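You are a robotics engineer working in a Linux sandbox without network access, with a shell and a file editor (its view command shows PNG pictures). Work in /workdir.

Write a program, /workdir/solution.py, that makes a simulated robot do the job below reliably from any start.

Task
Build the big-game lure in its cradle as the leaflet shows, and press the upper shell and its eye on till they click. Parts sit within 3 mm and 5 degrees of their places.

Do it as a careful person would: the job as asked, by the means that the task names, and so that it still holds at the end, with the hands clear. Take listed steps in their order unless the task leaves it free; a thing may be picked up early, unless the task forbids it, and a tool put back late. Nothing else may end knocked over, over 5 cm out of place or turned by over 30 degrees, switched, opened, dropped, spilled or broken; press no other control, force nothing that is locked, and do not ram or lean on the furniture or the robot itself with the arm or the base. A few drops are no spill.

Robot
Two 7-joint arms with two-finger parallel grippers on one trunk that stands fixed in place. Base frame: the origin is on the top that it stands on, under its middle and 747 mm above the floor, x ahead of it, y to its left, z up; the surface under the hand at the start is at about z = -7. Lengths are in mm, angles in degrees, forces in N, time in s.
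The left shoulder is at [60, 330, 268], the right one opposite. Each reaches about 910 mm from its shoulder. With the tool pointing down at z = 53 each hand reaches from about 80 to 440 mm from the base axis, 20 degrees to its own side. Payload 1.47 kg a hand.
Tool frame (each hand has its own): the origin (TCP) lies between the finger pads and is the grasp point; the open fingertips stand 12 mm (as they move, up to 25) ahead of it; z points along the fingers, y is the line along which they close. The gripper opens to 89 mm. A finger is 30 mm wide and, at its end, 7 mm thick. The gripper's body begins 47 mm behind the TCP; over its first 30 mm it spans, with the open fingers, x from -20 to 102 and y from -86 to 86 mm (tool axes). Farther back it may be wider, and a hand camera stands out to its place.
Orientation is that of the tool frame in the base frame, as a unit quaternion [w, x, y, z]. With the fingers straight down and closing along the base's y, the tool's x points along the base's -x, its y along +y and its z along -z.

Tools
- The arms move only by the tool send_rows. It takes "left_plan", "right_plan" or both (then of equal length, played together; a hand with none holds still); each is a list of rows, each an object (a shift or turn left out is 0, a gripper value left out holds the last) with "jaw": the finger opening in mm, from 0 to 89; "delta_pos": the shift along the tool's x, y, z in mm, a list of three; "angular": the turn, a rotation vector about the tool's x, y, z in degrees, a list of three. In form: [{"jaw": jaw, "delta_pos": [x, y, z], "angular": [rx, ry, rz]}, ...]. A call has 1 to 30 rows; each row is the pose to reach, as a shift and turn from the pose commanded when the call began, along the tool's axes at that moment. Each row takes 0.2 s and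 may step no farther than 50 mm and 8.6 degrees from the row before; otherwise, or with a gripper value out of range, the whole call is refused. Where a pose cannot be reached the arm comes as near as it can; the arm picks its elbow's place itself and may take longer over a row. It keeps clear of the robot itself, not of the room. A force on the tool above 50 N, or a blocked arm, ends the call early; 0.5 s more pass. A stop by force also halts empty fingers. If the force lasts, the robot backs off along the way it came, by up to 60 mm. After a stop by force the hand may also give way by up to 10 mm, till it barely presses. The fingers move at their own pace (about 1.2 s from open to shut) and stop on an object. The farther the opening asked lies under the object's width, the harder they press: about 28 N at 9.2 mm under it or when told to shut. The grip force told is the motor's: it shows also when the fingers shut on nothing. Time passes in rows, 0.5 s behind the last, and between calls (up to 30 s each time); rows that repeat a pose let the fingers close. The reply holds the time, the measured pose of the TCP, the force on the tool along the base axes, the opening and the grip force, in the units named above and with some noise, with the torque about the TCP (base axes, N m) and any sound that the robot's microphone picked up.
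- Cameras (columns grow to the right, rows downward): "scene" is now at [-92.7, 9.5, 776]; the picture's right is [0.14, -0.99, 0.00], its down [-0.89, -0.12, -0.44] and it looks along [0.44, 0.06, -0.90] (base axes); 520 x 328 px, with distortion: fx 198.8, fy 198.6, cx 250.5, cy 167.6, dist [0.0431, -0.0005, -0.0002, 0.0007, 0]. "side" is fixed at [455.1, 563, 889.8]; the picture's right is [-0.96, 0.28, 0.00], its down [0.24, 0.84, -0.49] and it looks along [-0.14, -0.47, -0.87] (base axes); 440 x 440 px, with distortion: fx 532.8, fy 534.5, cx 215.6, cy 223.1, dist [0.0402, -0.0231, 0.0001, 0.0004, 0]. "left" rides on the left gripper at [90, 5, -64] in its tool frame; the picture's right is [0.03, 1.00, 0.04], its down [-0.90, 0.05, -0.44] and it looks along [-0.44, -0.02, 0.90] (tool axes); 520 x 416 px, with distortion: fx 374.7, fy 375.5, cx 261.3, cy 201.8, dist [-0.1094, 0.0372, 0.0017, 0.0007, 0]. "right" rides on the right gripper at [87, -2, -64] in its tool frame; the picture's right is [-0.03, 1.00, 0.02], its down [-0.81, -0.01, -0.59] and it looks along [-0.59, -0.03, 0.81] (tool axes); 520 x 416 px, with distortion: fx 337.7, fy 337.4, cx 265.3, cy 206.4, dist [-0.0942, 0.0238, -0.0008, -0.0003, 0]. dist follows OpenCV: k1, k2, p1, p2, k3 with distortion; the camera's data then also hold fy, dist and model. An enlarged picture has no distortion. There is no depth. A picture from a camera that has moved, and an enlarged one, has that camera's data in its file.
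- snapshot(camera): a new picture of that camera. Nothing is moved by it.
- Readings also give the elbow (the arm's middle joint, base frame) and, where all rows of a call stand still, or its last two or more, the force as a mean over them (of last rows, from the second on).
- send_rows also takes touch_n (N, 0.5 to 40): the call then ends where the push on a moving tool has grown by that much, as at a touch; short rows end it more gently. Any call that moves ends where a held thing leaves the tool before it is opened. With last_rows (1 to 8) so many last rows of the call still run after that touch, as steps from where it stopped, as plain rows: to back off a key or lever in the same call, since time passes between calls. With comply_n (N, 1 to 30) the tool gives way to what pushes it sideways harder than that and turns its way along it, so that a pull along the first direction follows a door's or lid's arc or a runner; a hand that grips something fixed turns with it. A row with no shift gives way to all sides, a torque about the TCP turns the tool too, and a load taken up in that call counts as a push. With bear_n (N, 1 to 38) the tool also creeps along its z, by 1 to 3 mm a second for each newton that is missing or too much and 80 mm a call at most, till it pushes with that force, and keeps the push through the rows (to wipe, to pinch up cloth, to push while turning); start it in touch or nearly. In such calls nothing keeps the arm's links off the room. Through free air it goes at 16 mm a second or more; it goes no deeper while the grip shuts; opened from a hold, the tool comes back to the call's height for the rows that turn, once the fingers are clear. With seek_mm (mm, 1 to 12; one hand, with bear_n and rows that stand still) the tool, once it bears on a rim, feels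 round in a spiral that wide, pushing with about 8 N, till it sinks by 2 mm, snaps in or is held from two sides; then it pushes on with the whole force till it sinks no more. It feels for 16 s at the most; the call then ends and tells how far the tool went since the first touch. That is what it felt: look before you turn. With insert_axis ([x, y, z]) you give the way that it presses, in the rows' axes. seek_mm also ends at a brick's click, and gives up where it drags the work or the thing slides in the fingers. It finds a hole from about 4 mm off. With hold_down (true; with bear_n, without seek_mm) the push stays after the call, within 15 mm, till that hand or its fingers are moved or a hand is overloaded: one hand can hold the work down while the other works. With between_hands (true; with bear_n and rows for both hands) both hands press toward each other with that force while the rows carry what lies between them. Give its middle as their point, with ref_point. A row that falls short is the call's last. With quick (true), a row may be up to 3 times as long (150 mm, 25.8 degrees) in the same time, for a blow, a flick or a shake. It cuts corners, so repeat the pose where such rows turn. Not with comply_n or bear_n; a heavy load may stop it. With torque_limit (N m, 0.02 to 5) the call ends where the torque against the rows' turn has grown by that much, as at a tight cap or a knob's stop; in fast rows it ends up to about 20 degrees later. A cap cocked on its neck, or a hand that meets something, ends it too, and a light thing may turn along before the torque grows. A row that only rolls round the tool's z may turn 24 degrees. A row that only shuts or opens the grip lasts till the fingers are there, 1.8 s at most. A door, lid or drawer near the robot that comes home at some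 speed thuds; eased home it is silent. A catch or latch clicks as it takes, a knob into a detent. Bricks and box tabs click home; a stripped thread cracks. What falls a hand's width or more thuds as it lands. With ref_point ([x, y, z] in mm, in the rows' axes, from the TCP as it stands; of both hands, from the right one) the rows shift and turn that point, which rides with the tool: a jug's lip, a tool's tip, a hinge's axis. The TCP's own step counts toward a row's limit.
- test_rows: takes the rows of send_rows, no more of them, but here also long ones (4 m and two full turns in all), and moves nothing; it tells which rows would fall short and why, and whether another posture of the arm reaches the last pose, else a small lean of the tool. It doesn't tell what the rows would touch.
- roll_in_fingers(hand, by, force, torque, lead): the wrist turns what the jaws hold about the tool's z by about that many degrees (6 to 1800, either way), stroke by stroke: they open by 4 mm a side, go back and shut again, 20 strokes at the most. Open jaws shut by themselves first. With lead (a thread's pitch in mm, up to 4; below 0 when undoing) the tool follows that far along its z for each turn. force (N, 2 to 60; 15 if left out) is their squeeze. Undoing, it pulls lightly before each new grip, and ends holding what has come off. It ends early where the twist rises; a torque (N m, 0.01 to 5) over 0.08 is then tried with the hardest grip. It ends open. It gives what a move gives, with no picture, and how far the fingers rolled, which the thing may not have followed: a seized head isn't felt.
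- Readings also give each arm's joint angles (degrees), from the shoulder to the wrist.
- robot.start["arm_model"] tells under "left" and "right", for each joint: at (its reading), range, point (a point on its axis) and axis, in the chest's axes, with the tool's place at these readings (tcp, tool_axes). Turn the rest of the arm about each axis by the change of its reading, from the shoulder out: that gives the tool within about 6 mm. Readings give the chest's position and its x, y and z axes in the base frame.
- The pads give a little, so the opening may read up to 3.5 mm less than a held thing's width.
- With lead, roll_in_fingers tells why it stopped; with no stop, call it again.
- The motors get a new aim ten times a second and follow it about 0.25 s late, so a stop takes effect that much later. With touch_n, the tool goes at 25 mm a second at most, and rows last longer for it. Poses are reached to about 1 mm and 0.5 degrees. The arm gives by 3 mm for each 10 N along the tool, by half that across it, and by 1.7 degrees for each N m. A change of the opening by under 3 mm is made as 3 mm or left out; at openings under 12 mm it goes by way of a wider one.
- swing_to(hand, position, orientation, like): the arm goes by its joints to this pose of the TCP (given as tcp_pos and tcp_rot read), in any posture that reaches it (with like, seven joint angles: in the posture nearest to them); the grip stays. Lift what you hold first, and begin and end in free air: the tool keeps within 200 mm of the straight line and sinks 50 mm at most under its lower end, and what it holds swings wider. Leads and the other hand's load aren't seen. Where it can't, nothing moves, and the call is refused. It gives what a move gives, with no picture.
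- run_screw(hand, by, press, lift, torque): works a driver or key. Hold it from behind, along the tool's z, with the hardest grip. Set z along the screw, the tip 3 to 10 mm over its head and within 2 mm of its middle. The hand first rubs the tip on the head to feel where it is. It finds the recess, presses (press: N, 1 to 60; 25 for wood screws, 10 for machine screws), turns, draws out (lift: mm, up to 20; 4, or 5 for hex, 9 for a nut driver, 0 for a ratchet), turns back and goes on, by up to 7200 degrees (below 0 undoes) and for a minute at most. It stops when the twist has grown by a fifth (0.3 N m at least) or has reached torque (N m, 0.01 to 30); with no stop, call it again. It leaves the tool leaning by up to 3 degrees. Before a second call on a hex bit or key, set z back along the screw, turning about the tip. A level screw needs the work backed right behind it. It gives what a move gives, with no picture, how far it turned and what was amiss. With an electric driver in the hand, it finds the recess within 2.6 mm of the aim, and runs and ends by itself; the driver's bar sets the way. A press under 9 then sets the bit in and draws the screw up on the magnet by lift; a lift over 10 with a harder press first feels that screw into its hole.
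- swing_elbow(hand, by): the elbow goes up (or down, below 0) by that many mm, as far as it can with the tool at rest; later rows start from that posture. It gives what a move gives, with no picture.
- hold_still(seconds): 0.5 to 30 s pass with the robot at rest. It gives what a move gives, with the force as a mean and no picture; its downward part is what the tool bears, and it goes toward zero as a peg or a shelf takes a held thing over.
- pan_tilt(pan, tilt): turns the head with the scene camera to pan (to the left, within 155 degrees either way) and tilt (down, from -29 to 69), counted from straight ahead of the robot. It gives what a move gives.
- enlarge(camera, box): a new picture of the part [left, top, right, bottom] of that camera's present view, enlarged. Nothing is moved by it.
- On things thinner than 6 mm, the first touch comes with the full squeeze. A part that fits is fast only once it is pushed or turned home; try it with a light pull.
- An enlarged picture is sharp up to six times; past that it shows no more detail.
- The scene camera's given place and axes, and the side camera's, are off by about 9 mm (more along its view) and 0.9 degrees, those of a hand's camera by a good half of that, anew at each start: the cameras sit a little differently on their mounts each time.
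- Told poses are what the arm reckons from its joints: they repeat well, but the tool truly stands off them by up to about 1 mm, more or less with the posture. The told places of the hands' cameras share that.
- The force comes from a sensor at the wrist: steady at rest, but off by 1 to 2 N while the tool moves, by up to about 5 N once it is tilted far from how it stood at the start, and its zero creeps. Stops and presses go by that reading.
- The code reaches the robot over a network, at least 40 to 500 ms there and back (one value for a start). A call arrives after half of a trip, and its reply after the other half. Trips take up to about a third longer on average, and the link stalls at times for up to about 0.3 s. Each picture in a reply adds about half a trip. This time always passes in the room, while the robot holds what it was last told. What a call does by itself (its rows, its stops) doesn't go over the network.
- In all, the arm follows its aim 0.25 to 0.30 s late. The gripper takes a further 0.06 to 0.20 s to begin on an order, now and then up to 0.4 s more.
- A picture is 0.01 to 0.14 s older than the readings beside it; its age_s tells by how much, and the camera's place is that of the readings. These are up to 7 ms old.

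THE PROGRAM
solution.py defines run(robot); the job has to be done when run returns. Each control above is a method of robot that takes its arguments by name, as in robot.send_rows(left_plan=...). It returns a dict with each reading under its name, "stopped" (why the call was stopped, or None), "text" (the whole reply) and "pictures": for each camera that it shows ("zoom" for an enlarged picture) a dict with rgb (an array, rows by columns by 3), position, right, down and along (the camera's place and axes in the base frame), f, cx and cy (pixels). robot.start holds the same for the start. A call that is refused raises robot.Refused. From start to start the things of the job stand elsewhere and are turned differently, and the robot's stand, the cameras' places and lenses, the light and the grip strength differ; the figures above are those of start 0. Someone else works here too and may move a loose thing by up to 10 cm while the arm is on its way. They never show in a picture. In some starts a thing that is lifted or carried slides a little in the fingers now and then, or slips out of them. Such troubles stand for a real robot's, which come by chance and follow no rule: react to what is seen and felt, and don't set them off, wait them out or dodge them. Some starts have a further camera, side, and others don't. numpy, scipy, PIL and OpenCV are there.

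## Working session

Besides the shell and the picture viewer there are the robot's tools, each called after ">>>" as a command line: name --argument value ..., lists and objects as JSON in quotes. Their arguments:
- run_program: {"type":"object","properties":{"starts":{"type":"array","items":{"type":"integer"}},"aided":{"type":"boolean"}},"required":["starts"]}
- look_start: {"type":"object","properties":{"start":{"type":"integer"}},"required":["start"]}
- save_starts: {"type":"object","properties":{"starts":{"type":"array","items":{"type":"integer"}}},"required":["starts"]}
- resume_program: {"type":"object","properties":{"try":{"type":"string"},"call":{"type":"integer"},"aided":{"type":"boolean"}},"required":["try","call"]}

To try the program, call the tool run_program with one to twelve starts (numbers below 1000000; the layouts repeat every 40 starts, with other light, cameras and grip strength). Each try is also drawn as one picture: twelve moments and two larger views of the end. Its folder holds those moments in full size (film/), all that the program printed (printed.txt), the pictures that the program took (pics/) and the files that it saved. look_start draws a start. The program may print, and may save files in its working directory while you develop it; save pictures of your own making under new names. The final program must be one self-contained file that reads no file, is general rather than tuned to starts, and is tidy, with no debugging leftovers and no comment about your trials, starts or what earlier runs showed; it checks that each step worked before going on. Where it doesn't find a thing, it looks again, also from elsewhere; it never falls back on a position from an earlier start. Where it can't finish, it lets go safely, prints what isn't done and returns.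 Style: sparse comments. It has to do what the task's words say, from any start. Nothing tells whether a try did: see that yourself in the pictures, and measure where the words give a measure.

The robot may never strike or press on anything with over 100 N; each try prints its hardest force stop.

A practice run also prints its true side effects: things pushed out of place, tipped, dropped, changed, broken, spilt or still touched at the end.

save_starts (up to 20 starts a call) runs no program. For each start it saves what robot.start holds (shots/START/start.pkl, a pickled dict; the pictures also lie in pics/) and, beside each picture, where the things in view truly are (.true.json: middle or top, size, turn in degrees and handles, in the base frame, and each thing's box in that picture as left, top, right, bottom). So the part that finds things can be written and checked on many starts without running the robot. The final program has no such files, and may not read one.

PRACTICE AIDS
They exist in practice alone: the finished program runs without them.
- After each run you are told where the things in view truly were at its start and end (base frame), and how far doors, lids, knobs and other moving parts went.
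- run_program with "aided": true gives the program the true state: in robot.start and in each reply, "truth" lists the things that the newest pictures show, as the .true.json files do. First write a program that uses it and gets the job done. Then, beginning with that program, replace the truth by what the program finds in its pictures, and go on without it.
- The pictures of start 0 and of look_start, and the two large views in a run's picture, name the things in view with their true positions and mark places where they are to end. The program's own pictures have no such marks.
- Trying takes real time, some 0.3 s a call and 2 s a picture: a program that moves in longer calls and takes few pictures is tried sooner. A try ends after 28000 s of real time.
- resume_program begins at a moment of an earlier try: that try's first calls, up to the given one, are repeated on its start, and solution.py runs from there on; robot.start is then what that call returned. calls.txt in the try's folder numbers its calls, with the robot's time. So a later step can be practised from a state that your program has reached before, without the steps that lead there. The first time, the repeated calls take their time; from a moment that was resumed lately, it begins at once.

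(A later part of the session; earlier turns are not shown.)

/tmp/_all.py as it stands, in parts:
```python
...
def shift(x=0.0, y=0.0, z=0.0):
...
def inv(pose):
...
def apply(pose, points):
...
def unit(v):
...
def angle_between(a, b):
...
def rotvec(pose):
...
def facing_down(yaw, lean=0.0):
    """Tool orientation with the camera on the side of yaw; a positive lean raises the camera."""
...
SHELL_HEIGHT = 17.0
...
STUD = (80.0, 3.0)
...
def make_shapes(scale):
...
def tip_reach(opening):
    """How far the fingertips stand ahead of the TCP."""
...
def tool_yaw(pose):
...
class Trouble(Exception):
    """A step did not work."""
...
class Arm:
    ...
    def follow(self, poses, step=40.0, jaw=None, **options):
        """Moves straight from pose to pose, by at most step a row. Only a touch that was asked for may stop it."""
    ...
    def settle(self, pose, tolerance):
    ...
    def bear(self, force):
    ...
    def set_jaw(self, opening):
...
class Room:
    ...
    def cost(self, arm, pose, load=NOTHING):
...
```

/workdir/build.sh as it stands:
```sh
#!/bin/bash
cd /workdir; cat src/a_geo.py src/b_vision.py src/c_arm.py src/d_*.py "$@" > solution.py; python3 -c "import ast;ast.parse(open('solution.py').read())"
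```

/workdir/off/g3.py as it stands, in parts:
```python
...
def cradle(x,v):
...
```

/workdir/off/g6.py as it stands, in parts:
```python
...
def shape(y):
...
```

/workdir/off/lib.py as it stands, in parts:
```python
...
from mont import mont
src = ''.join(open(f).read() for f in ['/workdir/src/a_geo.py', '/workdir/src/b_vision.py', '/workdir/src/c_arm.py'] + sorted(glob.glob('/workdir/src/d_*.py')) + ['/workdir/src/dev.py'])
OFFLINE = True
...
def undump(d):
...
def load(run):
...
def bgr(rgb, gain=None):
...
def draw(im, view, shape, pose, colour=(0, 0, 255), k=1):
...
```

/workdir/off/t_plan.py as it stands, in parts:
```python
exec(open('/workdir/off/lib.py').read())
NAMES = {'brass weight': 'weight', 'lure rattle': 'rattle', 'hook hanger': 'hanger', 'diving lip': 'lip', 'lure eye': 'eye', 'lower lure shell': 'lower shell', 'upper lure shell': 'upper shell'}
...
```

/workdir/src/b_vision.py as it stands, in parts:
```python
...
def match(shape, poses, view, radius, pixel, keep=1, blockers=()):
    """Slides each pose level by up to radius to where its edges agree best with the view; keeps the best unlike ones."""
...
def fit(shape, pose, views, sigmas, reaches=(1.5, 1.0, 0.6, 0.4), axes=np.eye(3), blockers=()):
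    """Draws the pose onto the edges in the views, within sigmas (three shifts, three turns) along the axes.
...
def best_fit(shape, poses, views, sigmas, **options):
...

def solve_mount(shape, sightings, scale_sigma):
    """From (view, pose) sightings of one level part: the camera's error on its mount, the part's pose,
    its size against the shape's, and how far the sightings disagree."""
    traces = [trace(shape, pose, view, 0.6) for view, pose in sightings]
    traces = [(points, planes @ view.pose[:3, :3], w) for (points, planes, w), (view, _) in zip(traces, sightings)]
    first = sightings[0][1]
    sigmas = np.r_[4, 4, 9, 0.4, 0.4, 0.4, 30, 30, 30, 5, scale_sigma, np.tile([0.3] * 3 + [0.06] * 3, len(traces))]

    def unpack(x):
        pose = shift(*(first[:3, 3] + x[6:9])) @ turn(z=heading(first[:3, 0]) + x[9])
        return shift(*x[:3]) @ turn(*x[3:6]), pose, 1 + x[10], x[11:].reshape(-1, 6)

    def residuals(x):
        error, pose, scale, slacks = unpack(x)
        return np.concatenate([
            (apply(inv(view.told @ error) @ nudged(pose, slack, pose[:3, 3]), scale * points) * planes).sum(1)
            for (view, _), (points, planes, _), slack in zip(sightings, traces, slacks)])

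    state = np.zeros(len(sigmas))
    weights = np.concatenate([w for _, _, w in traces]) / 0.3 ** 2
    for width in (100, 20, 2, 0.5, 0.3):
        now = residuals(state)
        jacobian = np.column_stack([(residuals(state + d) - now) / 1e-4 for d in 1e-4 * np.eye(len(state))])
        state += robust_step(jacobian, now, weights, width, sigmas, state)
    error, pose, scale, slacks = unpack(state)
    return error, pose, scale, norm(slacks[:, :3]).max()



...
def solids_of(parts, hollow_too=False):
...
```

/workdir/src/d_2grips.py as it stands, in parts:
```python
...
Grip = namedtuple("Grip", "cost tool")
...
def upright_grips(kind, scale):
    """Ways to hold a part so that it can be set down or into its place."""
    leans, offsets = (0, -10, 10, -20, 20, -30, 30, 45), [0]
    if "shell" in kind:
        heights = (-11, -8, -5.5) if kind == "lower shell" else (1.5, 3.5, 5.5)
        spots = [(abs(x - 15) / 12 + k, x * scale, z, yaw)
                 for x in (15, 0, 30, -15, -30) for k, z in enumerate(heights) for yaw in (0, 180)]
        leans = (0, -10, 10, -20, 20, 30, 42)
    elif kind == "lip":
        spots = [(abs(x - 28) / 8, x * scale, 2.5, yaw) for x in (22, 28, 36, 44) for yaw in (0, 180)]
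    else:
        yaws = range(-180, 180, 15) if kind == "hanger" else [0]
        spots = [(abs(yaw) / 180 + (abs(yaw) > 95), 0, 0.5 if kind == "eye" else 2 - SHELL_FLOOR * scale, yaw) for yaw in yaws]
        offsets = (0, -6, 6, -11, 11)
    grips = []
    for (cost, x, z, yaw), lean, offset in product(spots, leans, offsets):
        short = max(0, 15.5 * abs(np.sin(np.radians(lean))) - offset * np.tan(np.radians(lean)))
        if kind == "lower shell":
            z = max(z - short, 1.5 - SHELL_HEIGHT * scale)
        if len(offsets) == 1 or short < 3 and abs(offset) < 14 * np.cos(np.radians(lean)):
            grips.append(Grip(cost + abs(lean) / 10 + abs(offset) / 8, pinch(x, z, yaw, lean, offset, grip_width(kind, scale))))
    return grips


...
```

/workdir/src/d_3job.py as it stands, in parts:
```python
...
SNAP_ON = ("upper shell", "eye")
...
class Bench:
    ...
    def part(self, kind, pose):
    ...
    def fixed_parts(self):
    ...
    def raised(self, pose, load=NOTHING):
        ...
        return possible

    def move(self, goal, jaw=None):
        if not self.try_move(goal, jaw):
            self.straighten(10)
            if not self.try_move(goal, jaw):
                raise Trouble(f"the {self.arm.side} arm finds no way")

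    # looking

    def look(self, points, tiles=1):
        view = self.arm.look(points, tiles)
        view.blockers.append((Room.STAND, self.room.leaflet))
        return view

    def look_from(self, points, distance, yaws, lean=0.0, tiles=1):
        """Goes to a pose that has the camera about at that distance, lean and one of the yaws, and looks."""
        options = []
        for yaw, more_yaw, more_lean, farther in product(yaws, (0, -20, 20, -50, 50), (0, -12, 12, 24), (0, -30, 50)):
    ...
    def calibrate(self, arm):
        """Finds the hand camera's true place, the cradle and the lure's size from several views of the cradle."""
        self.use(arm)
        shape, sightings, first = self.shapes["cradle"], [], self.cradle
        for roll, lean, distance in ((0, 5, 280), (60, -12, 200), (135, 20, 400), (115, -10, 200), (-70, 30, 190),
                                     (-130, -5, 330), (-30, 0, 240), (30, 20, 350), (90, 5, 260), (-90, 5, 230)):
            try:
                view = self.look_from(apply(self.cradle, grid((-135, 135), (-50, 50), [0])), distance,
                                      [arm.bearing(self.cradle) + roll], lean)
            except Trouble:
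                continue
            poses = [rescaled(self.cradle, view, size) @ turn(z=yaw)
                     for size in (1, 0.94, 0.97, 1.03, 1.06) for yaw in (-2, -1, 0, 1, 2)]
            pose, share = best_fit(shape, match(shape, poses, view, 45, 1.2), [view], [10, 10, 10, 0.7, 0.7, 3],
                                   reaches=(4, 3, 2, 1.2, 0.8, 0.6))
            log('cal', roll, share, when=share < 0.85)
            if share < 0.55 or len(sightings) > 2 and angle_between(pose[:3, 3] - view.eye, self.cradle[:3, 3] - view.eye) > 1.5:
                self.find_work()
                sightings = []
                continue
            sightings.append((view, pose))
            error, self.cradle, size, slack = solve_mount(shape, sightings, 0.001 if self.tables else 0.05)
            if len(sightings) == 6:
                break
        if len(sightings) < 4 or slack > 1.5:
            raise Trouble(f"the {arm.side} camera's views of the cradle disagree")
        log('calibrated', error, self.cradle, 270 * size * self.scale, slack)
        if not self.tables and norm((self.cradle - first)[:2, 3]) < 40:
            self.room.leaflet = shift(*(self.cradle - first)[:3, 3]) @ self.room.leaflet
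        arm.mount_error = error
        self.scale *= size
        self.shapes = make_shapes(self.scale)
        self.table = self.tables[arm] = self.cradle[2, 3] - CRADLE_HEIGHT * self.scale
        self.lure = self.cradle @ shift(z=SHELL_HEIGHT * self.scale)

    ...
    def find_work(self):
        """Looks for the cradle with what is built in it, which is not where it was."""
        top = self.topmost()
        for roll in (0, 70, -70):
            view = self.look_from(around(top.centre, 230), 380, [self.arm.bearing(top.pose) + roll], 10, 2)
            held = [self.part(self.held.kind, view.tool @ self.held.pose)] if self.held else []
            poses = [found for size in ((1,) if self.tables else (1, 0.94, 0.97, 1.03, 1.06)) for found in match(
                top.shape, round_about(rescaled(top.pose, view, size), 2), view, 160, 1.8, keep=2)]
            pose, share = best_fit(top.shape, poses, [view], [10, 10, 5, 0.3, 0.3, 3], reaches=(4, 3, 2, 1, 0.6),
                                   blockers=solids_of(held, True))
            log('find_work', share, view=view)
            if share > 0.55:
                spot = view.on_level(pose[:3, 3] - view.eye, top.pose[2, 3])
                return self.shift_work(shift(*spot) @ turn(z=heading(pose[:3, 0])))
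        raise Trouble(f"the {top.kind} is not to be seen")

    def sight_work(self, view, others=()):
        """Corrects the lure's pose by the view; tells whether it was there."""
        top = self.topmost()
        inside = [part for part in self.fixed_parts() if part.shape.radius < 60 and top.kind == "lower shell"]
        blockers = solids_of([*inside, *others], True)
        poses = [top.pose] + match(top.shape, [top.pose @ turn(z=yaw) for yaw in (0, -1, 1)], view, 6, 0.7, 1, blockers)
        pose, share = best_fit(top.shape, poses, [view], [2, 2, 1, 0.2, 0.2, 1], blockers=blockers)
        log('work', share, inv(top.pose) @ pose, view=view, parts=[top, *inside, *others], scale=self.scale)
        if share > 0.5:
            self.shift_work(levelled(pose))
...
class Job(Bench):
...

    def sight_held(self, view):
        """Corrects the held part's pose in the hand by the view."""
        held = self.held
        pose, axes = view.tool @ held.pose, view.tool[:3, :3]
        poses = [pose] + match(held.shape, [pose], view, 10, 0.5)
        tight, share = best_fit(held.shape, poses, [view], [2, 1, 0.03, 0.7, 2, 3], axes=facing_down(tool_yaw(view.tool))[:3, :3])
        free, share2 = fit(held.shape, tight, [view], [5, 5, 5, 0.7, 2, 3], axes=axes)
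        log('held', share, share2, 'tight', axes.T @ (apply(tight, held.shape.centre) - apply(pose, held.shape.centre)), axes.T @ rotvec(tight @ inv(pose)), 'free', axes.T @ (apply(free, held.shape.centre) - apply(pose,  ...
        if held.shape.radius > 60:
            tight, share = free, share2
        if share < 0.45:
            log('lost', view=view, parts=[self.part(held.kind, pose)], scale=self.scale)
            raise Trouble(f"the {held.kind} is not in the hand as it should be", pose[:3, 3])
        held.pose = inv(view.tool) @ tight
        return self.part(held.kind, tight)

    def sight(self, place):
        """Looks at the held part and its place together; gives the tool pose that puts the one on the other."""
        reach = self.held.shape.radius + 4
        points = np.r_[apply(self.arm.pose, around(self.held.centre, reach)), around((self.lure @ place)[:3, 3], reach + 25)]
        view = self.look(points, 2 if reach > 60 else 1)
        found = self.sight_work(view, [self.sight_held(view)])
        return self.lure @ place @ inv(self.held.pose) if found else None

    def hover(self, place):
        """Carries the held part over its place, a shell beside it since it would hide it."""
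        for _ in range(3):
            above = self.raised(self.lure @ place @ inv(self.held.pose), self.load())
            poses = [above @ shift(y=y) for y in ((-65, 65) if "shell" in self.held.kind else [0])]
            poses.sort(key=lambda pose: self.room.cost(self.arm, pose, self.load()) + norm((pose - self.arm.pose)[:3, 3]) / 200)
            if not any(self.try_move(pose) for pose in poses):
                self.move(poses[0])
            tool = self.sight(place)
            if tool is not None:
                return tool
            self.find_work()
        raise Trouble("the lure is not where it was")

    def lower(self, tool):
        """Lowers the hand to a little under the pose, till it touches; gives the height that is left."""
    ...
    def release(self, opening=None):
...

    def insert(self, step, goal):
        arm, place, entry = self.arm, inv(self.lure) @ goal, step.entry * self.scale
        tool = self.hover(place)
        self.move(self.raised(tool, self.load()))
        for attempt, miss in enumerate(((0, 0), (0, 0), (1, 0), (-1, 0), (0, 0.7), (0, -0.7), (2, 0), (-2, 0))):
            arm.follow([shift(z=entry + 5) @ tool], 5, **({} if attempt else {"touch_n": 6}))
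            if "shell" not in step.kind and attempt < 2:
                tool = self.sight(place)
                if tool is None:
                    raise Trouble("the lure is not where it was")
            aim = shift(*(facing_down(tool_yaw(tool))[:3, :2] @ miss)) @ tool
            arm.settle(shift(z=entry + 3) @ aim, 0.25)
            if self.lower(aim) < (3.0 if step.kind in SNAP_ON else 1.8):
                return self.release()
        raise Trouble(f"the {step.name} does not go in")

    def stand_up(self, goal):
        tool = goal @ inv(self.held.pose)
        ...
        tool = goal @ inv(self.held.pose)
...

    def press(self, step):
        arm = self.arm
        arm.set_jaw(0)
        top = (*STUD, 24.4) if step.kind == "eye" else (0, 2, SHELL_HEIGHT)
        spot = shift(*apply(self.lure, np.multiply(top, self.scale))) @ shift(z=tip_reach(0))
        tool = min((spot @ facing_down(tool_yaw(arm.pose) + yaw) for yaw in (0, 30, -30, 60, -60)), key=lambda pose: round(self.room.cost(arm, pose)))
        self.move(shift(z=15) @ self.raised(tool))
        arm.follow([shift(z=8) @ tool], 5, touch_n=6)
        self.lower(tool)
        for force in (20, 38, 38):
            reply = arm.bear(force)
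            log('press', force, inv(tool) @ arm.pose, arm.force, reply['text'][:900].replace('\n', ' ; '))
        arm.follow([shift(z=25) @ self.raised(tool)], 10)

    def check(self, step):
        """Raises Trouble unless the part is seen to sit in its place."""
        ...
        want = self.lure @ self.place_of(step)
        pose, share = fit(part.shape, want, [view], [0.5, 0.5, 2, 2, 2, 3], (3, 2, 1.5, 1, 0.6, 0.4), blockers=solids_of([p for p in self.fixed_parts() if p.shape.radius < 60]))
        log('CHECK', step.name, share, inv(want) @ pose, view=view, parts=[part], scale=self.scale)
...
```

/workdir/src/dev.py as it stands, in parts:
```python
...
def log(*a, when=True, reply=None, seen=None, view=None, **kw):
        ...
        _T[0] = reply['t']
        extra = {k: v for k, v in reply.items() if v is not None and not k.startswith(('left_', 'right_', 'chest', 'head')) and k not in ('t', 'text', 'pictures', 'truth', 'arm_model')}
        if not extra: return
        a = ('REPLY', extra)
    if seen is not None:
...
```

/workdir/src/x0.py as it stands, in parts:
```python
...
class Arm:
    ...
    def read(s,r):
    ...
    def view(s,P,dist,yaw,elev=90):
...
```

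View /workdir/runs/010_start10/film.png

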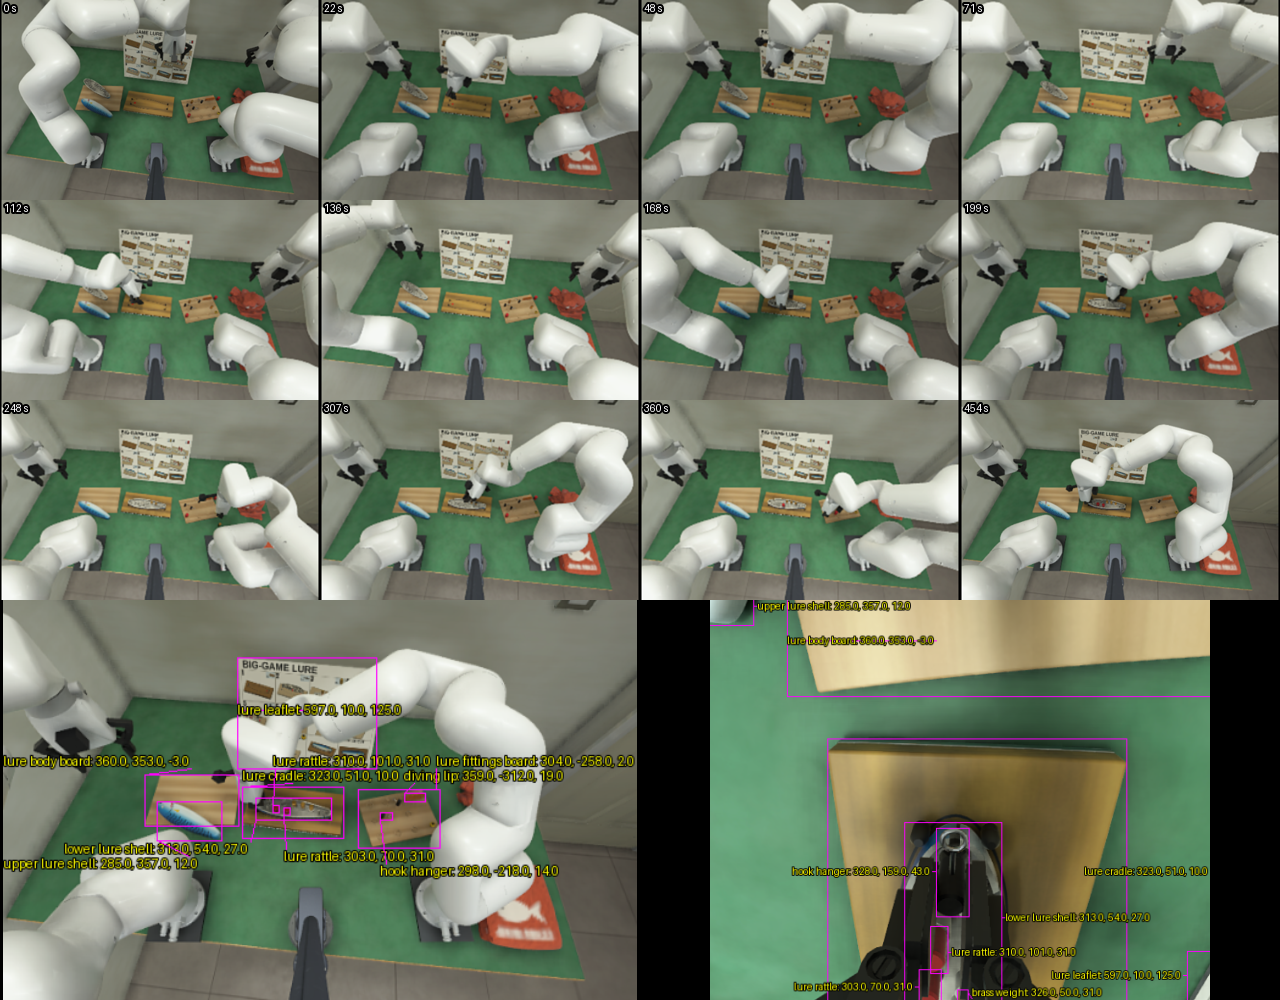

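```bash
cd /workdir && python3 - <<'E'
p='src/dev.py'; s=open(p).read()
s=s.replace("k.startswith(('left_', 'right_', 'chest', 'head'))","k.startswith(('left', 'right', 'chest', 'head'))")
s=s.replace("""        if not extra: return
""","""        if 'as much as was asked' in str(extra.get('stopped')): extra = {k: v for k, v in extra.items() if not k.startswith('stopped')}
        if not extra: return
""")
open(p,'w').write(s)
E
grep -m2 "stopped" runs/010_start10/log.txt | cut -c1-700; grep -v "REPLY {\"" runs/010_start10/log.txt | grep -v "REPLY {'stopped" | sed -n 38,46p | cut -c1-220
cat > off/show.py <<'E'
exec(open('/workdir/off/lib.py').read())
run = sys.argv[1]; D = load(run); ims = []; cache = {}
for i in sys.argv[2:]:
    raw = i.endswith('r'); i = int(i.rstrip('r'))
    d = D[i]; v = undump(d); k = 640 / v.size[0]; im = cv2.resize(bgr(v.rgb), None, fx=k, fy=k, interpolation=cv2.INTER_CUBIC)
    if 'parts' in d and not raw:
        sh = cache.setdefault(round(d['scale'], 3), None) or make_shapes(d['scale']); cache[round(d['scale'], 3)] = sh
        for kind, pose in d['parts']: draw(im, v, sh[kind], pose, (255, 0, 255) if 'shell' in kind or kind == 'cradle' else (0, 255, 0), k)
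    cv2.putText(im, f"{i} {d['tag']}", (4, 16), 0, 0.55, (0, 255, 255), 1); ims.append(im)
h = max(i.shape[0] for i in ims); ims = [np.pad(i, ((0, h - i.shape[0]), (0, 0), (0, 0))) for i in ims]
n = 2 if len(ims) in (2, 4) else min(3, len(ims))
while len(ims) % n: ims.append(0 * ims[0])
cv2.imwrite('/workdir/v/show.png', np.vstack([np.hstack(ims[i:i + n]) for i in range(0, len(ims), n)]))
E
python3 off/show.py 010_start10 11 23 19 30 44 45
```

```text
168 REPLY {'stopped': "stopped in row 12 (left hand): the force on the tool changed by as much as was asked; the commanded pose now lies on the row's line, as far along as the tool got", "left joints allow a turn about the tool's z of": [350.0, -40.0], 'stopped in row 12 (left hand)': "the force on the tool changed by as much as was asked; the commanded pose now lies on the row's line, as far along as the tool got"}
209 REPLY {'stopped': "stopped in row 13 (right hand): the force on the tool changed by as much as was asked; the commanded pose now lies on the row's line, as far along as the tool got", "right joints allow a turn about the tool's z of": [170.0, -220.0], 'stopped in row 13 (right hand)': "the force on the tool changed by as much as was asked; the commanded pose now lies on the row's line, as far along as the tool got"}
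234 held 0.59 0.63 tight [ 0.02 -0.03  0.  ] [0.17 0.24 0.14] free [-2.58  0.03  3.16] open 13.60
234   view 17 work 0.87 [0.00 -0.17 -0.11|-0.0 0.1 0.0]
241 lowered True [0.68 -0.06 -0.01|0.1 0.4 0.0] [-0.4  0.   0.8]
244   view 18 work 0.83 [-0.13 -0.31 0.32|0.0 -0.0 0.1]
244   view 19 CHECK weight at -26 mm 0.57 [-2.38 0.45 0.62|1.8 7.5 0.4]
244 plan weight at -2 mm right 4.46 tool [202.61 -354.02 39.50|179.7 30.2 -10.6] grip [1.48 0.00 45.61|180.0 30.0 0.0] put [329.76 45.75 61.24|180.0 30.0 -67.5]
248   view 20 examine weight 0.89 [198.81 -356.17 -9.05|-0.2 0.1 1.5] moved [-2.19 -2.26 -2.94] foot -0.98
251   view 21 examine weight 0.79 [198.73 -355.47 -7.57|-0.5 0.1 11.5] moved [-0.11  0.78  1.48] foot 0.47
251 plan weight at -2 mm right 4.63 tool [200.15 -355.27 38.04|179.4 29.9 -8.8] grip [1.48 0.00 45.61|180.0 30.0 0.0] put [329.76 45.75 61.24|180.0 30.0 -67.5]
```

View /workdir/v/show.png

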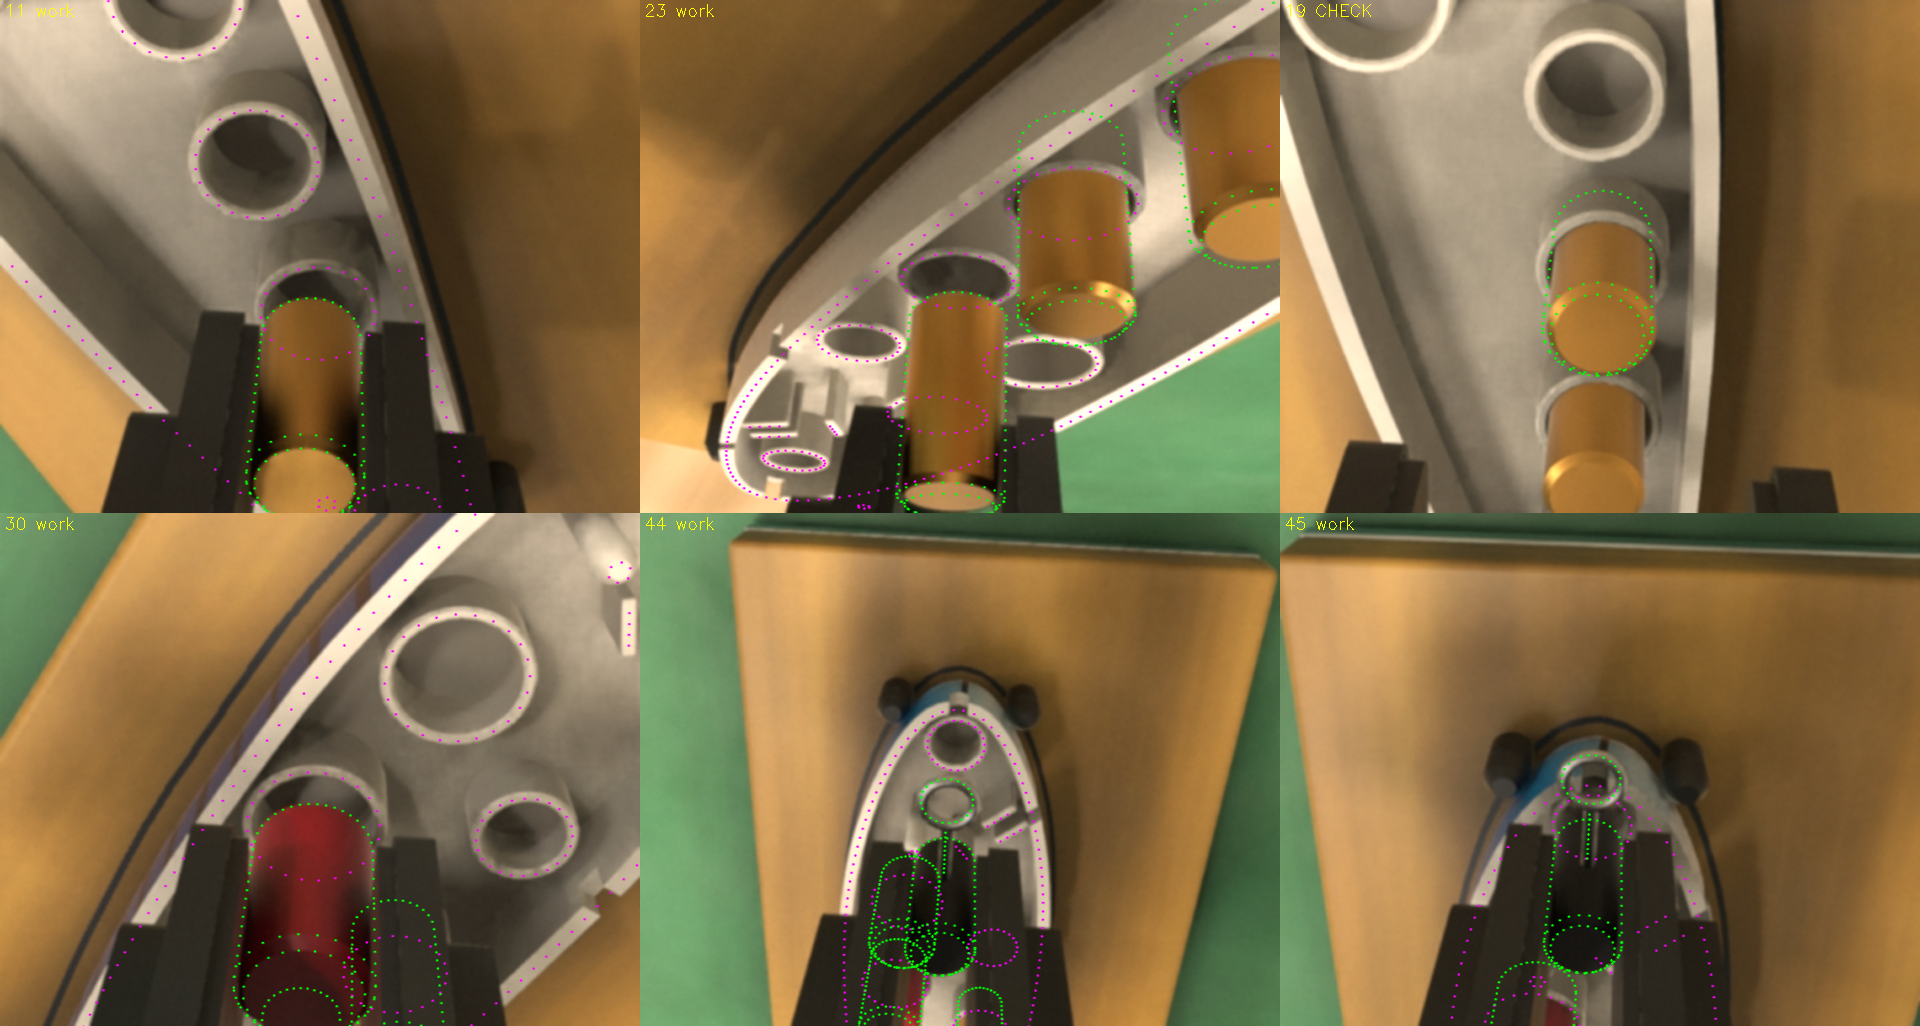

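```bash
cd /workdir && mkdir -p bak && cp -r src bak/src_010 && python3 - <<'E'
p='src/b_vision.py'; s=open(p).read()
s=s.replace('''def solve_mount(shape, sightings, scale_sigma):
    """From (view, pose) sightings of one level part: the camera's error on its mount, the part's pose,
    its size against the shape's, and how far the sightings disagree."""''','''def solve_mount(shape, sightings, scale_sigma, height=None):
    """From (view, pose) sightings of one level part, and its height if known: the camera's error on its mount,
    the part's pose, its size against the shape's, and how far the sightings disagree."""''')
s=s.replace('''    first = sightings[0][1]
    sigmas = np.r_[4, 4, 9, 0.4, 0.4, 0.4, 30, 30, 30, 5, scale_sigma, np.tile([0.3] * 3 + [0.06] * 3, len(traces))]
''','''    first = sightings[0][1].copy()
    sigmas = np.r_[4, 4, 9, 0.4, 0.4, 0.4, 30, 30, 30, 5, scale_sigma, np.tile([0.3] * 3 + [0.06] * 3, len(traces))]
    if height is not None:
        first[2, 3], sigmas[8] = height, 0.2
''')
open(p,'w').write(s)

p='src/d_3job.py'; s=open(p).read()
s=s.replace('''            if share < 0.55 or len(sightings) > 2 and angle_between(pose[:3, 3] - view.eye, self.cradle[:3, 3] - view.eye) > 1.5:
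                self.find_work()
                sightings = []
                continue
            sightings.append((view, pose))
            error, self.cradle, size, slack = solve_mount(shape, sightings, 0.001 if self.tables else 0.05)
            if len(sightings) == 6:
                break
        if len(sightings) < 4 or slack > 1.5:
            raise Trouble(f"the {arm.side} camera's views of the cradle disagree")
        log('calibrated', error, self.cradle, 270 * size * self.scale, slack)
''','''            if share > 0.55:
                sightings.append((view, pose))
                _, self.cradle, _, slack = solve_mount(shape, sightings, scale_sigma)
            if share <= 0.55 or slack > 1.5:
                self.find_work()
                sightings = []
            if len(sightings) == 6:
                break
        if len(sightings) < 4:
            raise Trouble(f"the {arm.side} camera's views of the cradle disagree")
        log('seen', self.cradle, slack)
        error, self.cradle, size, slack = solve_mount(shape, sightings, scale_sigma, self.touch(self.cradle[:3, 3]))
        log('calibrated', error, self.cradle, 270 * size * self.scale, slack)
''')
s=s.replace('''        shape, sightings, first = self.shapes["cradle"], [], self.cradle
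''','''        shape, sightings, first = self.shapes["cradle"], [], self.cradle
        scale_sigma = 0.001 if self.tables else 0.05
''')
s=s.replace('''    # looking

''','''    def touch(self, spot, yaws=None):
        """Sets the shut fingertips on the spot; gives the height at which they meet it."""
        arm = self.arm
        yaws = yaws or [tool_yaw(arm.pose) + yaw for yaw in (0, 30, -30, 60, -60, 120, -120)]
        tool = min((shift(*spot) @ shift(z=tip_reach(0)) @ facing_down(yaw) for yaw in yaws),
                   key=lambda pose: round(max(self.room.cost(arm, pose), self.room.cost(arm, self.raised(pose)))))
        self.move(self.raised(tool), 0)
        arm.set_jaw(0)
        if not arm.follow([shift(z=10) @ tool], 5, touch_n=6)["stopped"]:
            arm.settle(shift(z=8) @ tool, 0.5)
            if arm.follow([shift(z=-7) @ tool], 1.2, touch_n=4)["stopped"]:
                return arm.pose[2, 3] - tip_reach(0)
        raise Trouble("the fingertips did not meet the work where it was seen")

    # looking

''')
s=s.replace('''        arm.mount_error = error
''','''        arm.follow([self.raised(arm.pose)])
        arm.mount_error = error
''')
a=s.index('    def sight_held('); b=s.index('    def sight(self')
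s=s[:a]+'''    def sight_held(self, view):
        """Corrects the held part's pose in the hand by the view."""
        held = self.held
        pose, axes = view.tool @ held.pose, view.tool[:3, :3]
        sight = unit(apply(pose, held.shape.centre) - view.eye)
        slides = [np.zeros(3)] + [(found - pose)[:3, 3] for found in match(held.shape, [pose], view, 10, 0.5)]
        poses = [shift(*(slide - (slide @ sight) * sight)) @ pose for slide in slides]
        depth = 2 if held.shape.radius > 60 else 0.15
        found, share = best_fit(held.shape, poses, [view], [2, 1, depth, 1.5, 1.5, 1.5], axes=np.c_[np.cross(axes[:, 1], sight), axes[:, 1], sight])
        log('held', share, axes.T @ (apply(found, held.shape.centre) - apply(pose, held.shape.centre)), axes.T @ rotvec(found @ inv(pose)), 'open', self.arm.opening)
        if share < 0.4:
            log('lost', view=view, parts=[self.part(held.kind, pose)], scale=self.scale)
            raise Trouble(f"the {held.kind} is not in the hand as it should be", pose[:3, 3])
        held.pose = inv(view.tool) @ found
        return self.part(held.kind, found)

'''+s[b:]
a=s.index('    def insert('); b=s.index('    def stand_up(')
s=s[:a]+'''    def slide_held(self, drop):
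        """Moves the held part's pose along the camera's line of sight, so that it lies lower by about drop."""
        arm = self.arm
        sight = unit(self.held.centre - (arm.mount @ arm.mount_error)[:3, 3])
        self.held.pose = shift(*(sight * np.clip(drop / max(-arm.pose[2, :3] @ sight, 0.6), -3, 5))) @ self.held.pose

    def insert(self, step, goal):
        arm, place, entry = self.arm, inv(self.lure) @ goal, step.entry * self.scale
        self.hover(place)
        self.move(self.raised(self.tool_for(place), self.load()))
        for attempt, miss in enumerate(((0, 0), (0, 0), (1.2, 0), (-1.2, 0), (0, 0.8), (0, -0.8), (2.4, 0), (-2.4, 0))):
            arm.follow([shift(z=entry + 6) @ self.tool_for(place)], 5, **({} if attempt else {"touch_n": 6}))
            if "shell" not in step.kind:
                self.sight(place)
            tool = self.tool_for(place)
            tool = shift(*(facing_down(tool_yaw(tool))[:3, :2] @ miss)) @ tool
            arm.settle(shift(z=entry + 3) @ tool, 0.25)
            left = self.lower(tool)
            if left < (3.0 if step.kind in SNAP_ON else 1.8):
                return self.release()
            if attempt == 0 and abs(left - entry) < 4 and "shell" not in step.kind:
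                self.slide_held(left - entry)
        raise Trouble(f"the {step.name} does not go in")

'''+s[b:]
s=s.replace('''        found = self.sight_work(view, [self.sight_held(view)])
        return self.lure @ place @ inv(self.held.pose) if found else None
''','''        return self.sight_work(view, [self.sight_held(view)])

    def tool_for(self, place):
        return self.lure @ place @ inv(self.held.pose)
''')
s=s.replace('''"""Looks at the held part and its place together; gives the tool pose that puts the one on the other."""''','''"""Looks at the held part and its place together; tells whether the place was seen."""''')
s=s.replace('''            above = self.raised(self.lure @ place @ inv(self.held.pose), self.load())''','''            above = self.raised(self.tool_for(place), self.load())''')
s=s.replace('''            tool = self.sight(place)
            if tool is not None:
                return tool
''','''            if self.sight(place):
                return
''')
a=s.index('    def press('); b=s.index('    def check(')
s=s[:a]+'''    def press(self, step):
        arm = self.arm
        top = (*STUD, 24.4) if step.kind == "eye" else (0, 2, SHELL_HEIGHT)
        spot = apply(self.lure, np.multiply(top, self.scale))
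        log('touched', self.touch(spot) - spot[2])
        for force in (20, 38, 38):
            reply = arm.bear(force)
            log('press', force, arm.pose[2, 3] - tip_reach(0) - spot[2], arm.force, [l for l in reply['text'].split('\\n') if not l.startswith(('left', 'right', 'chest', 'head'))])
        arm.follow([self.raised(arm.pose)], 10)
        log('touched', self.touch(spot) - spot[2])
        arm.follow([shift(z=25) @ self.raised(arm.pose)], 10)

'''+s[b:]
s=s.replace('''fit(part.shape, want, [view], [0.5, 0.5, 2, 2, 2, 3], (3, 2, 1.5, 1, 0.6, 0.4), blockers=solids_of([p for p in self.fixed_parts() if p.shape.radius < 60]))''','''fit(part.shape, want, [view], [2, 2, 2, 1, 1, 1] if large else [0.1, 0.1, 2, 0.2, 0.2, 3], (3, 2, 1.5, 1, 0.6, 0.4), blockers=() if large else solids_of(self.fixed_parts(), True))''')
open(p,'w').write(s)

p='src/d_2grips.py'; s=open(p).read()
s=s.replace("grips.append(Grip(cost + abs(lean) / 10 + abs(offset) / 8,","grips.append(Grip(cost + max(lean / 10, -lean / 7) + abs(offset) / 8,")
open(p,'w').write(s)
E
./build.sh src/dev.py
```

```text
(no output)
```

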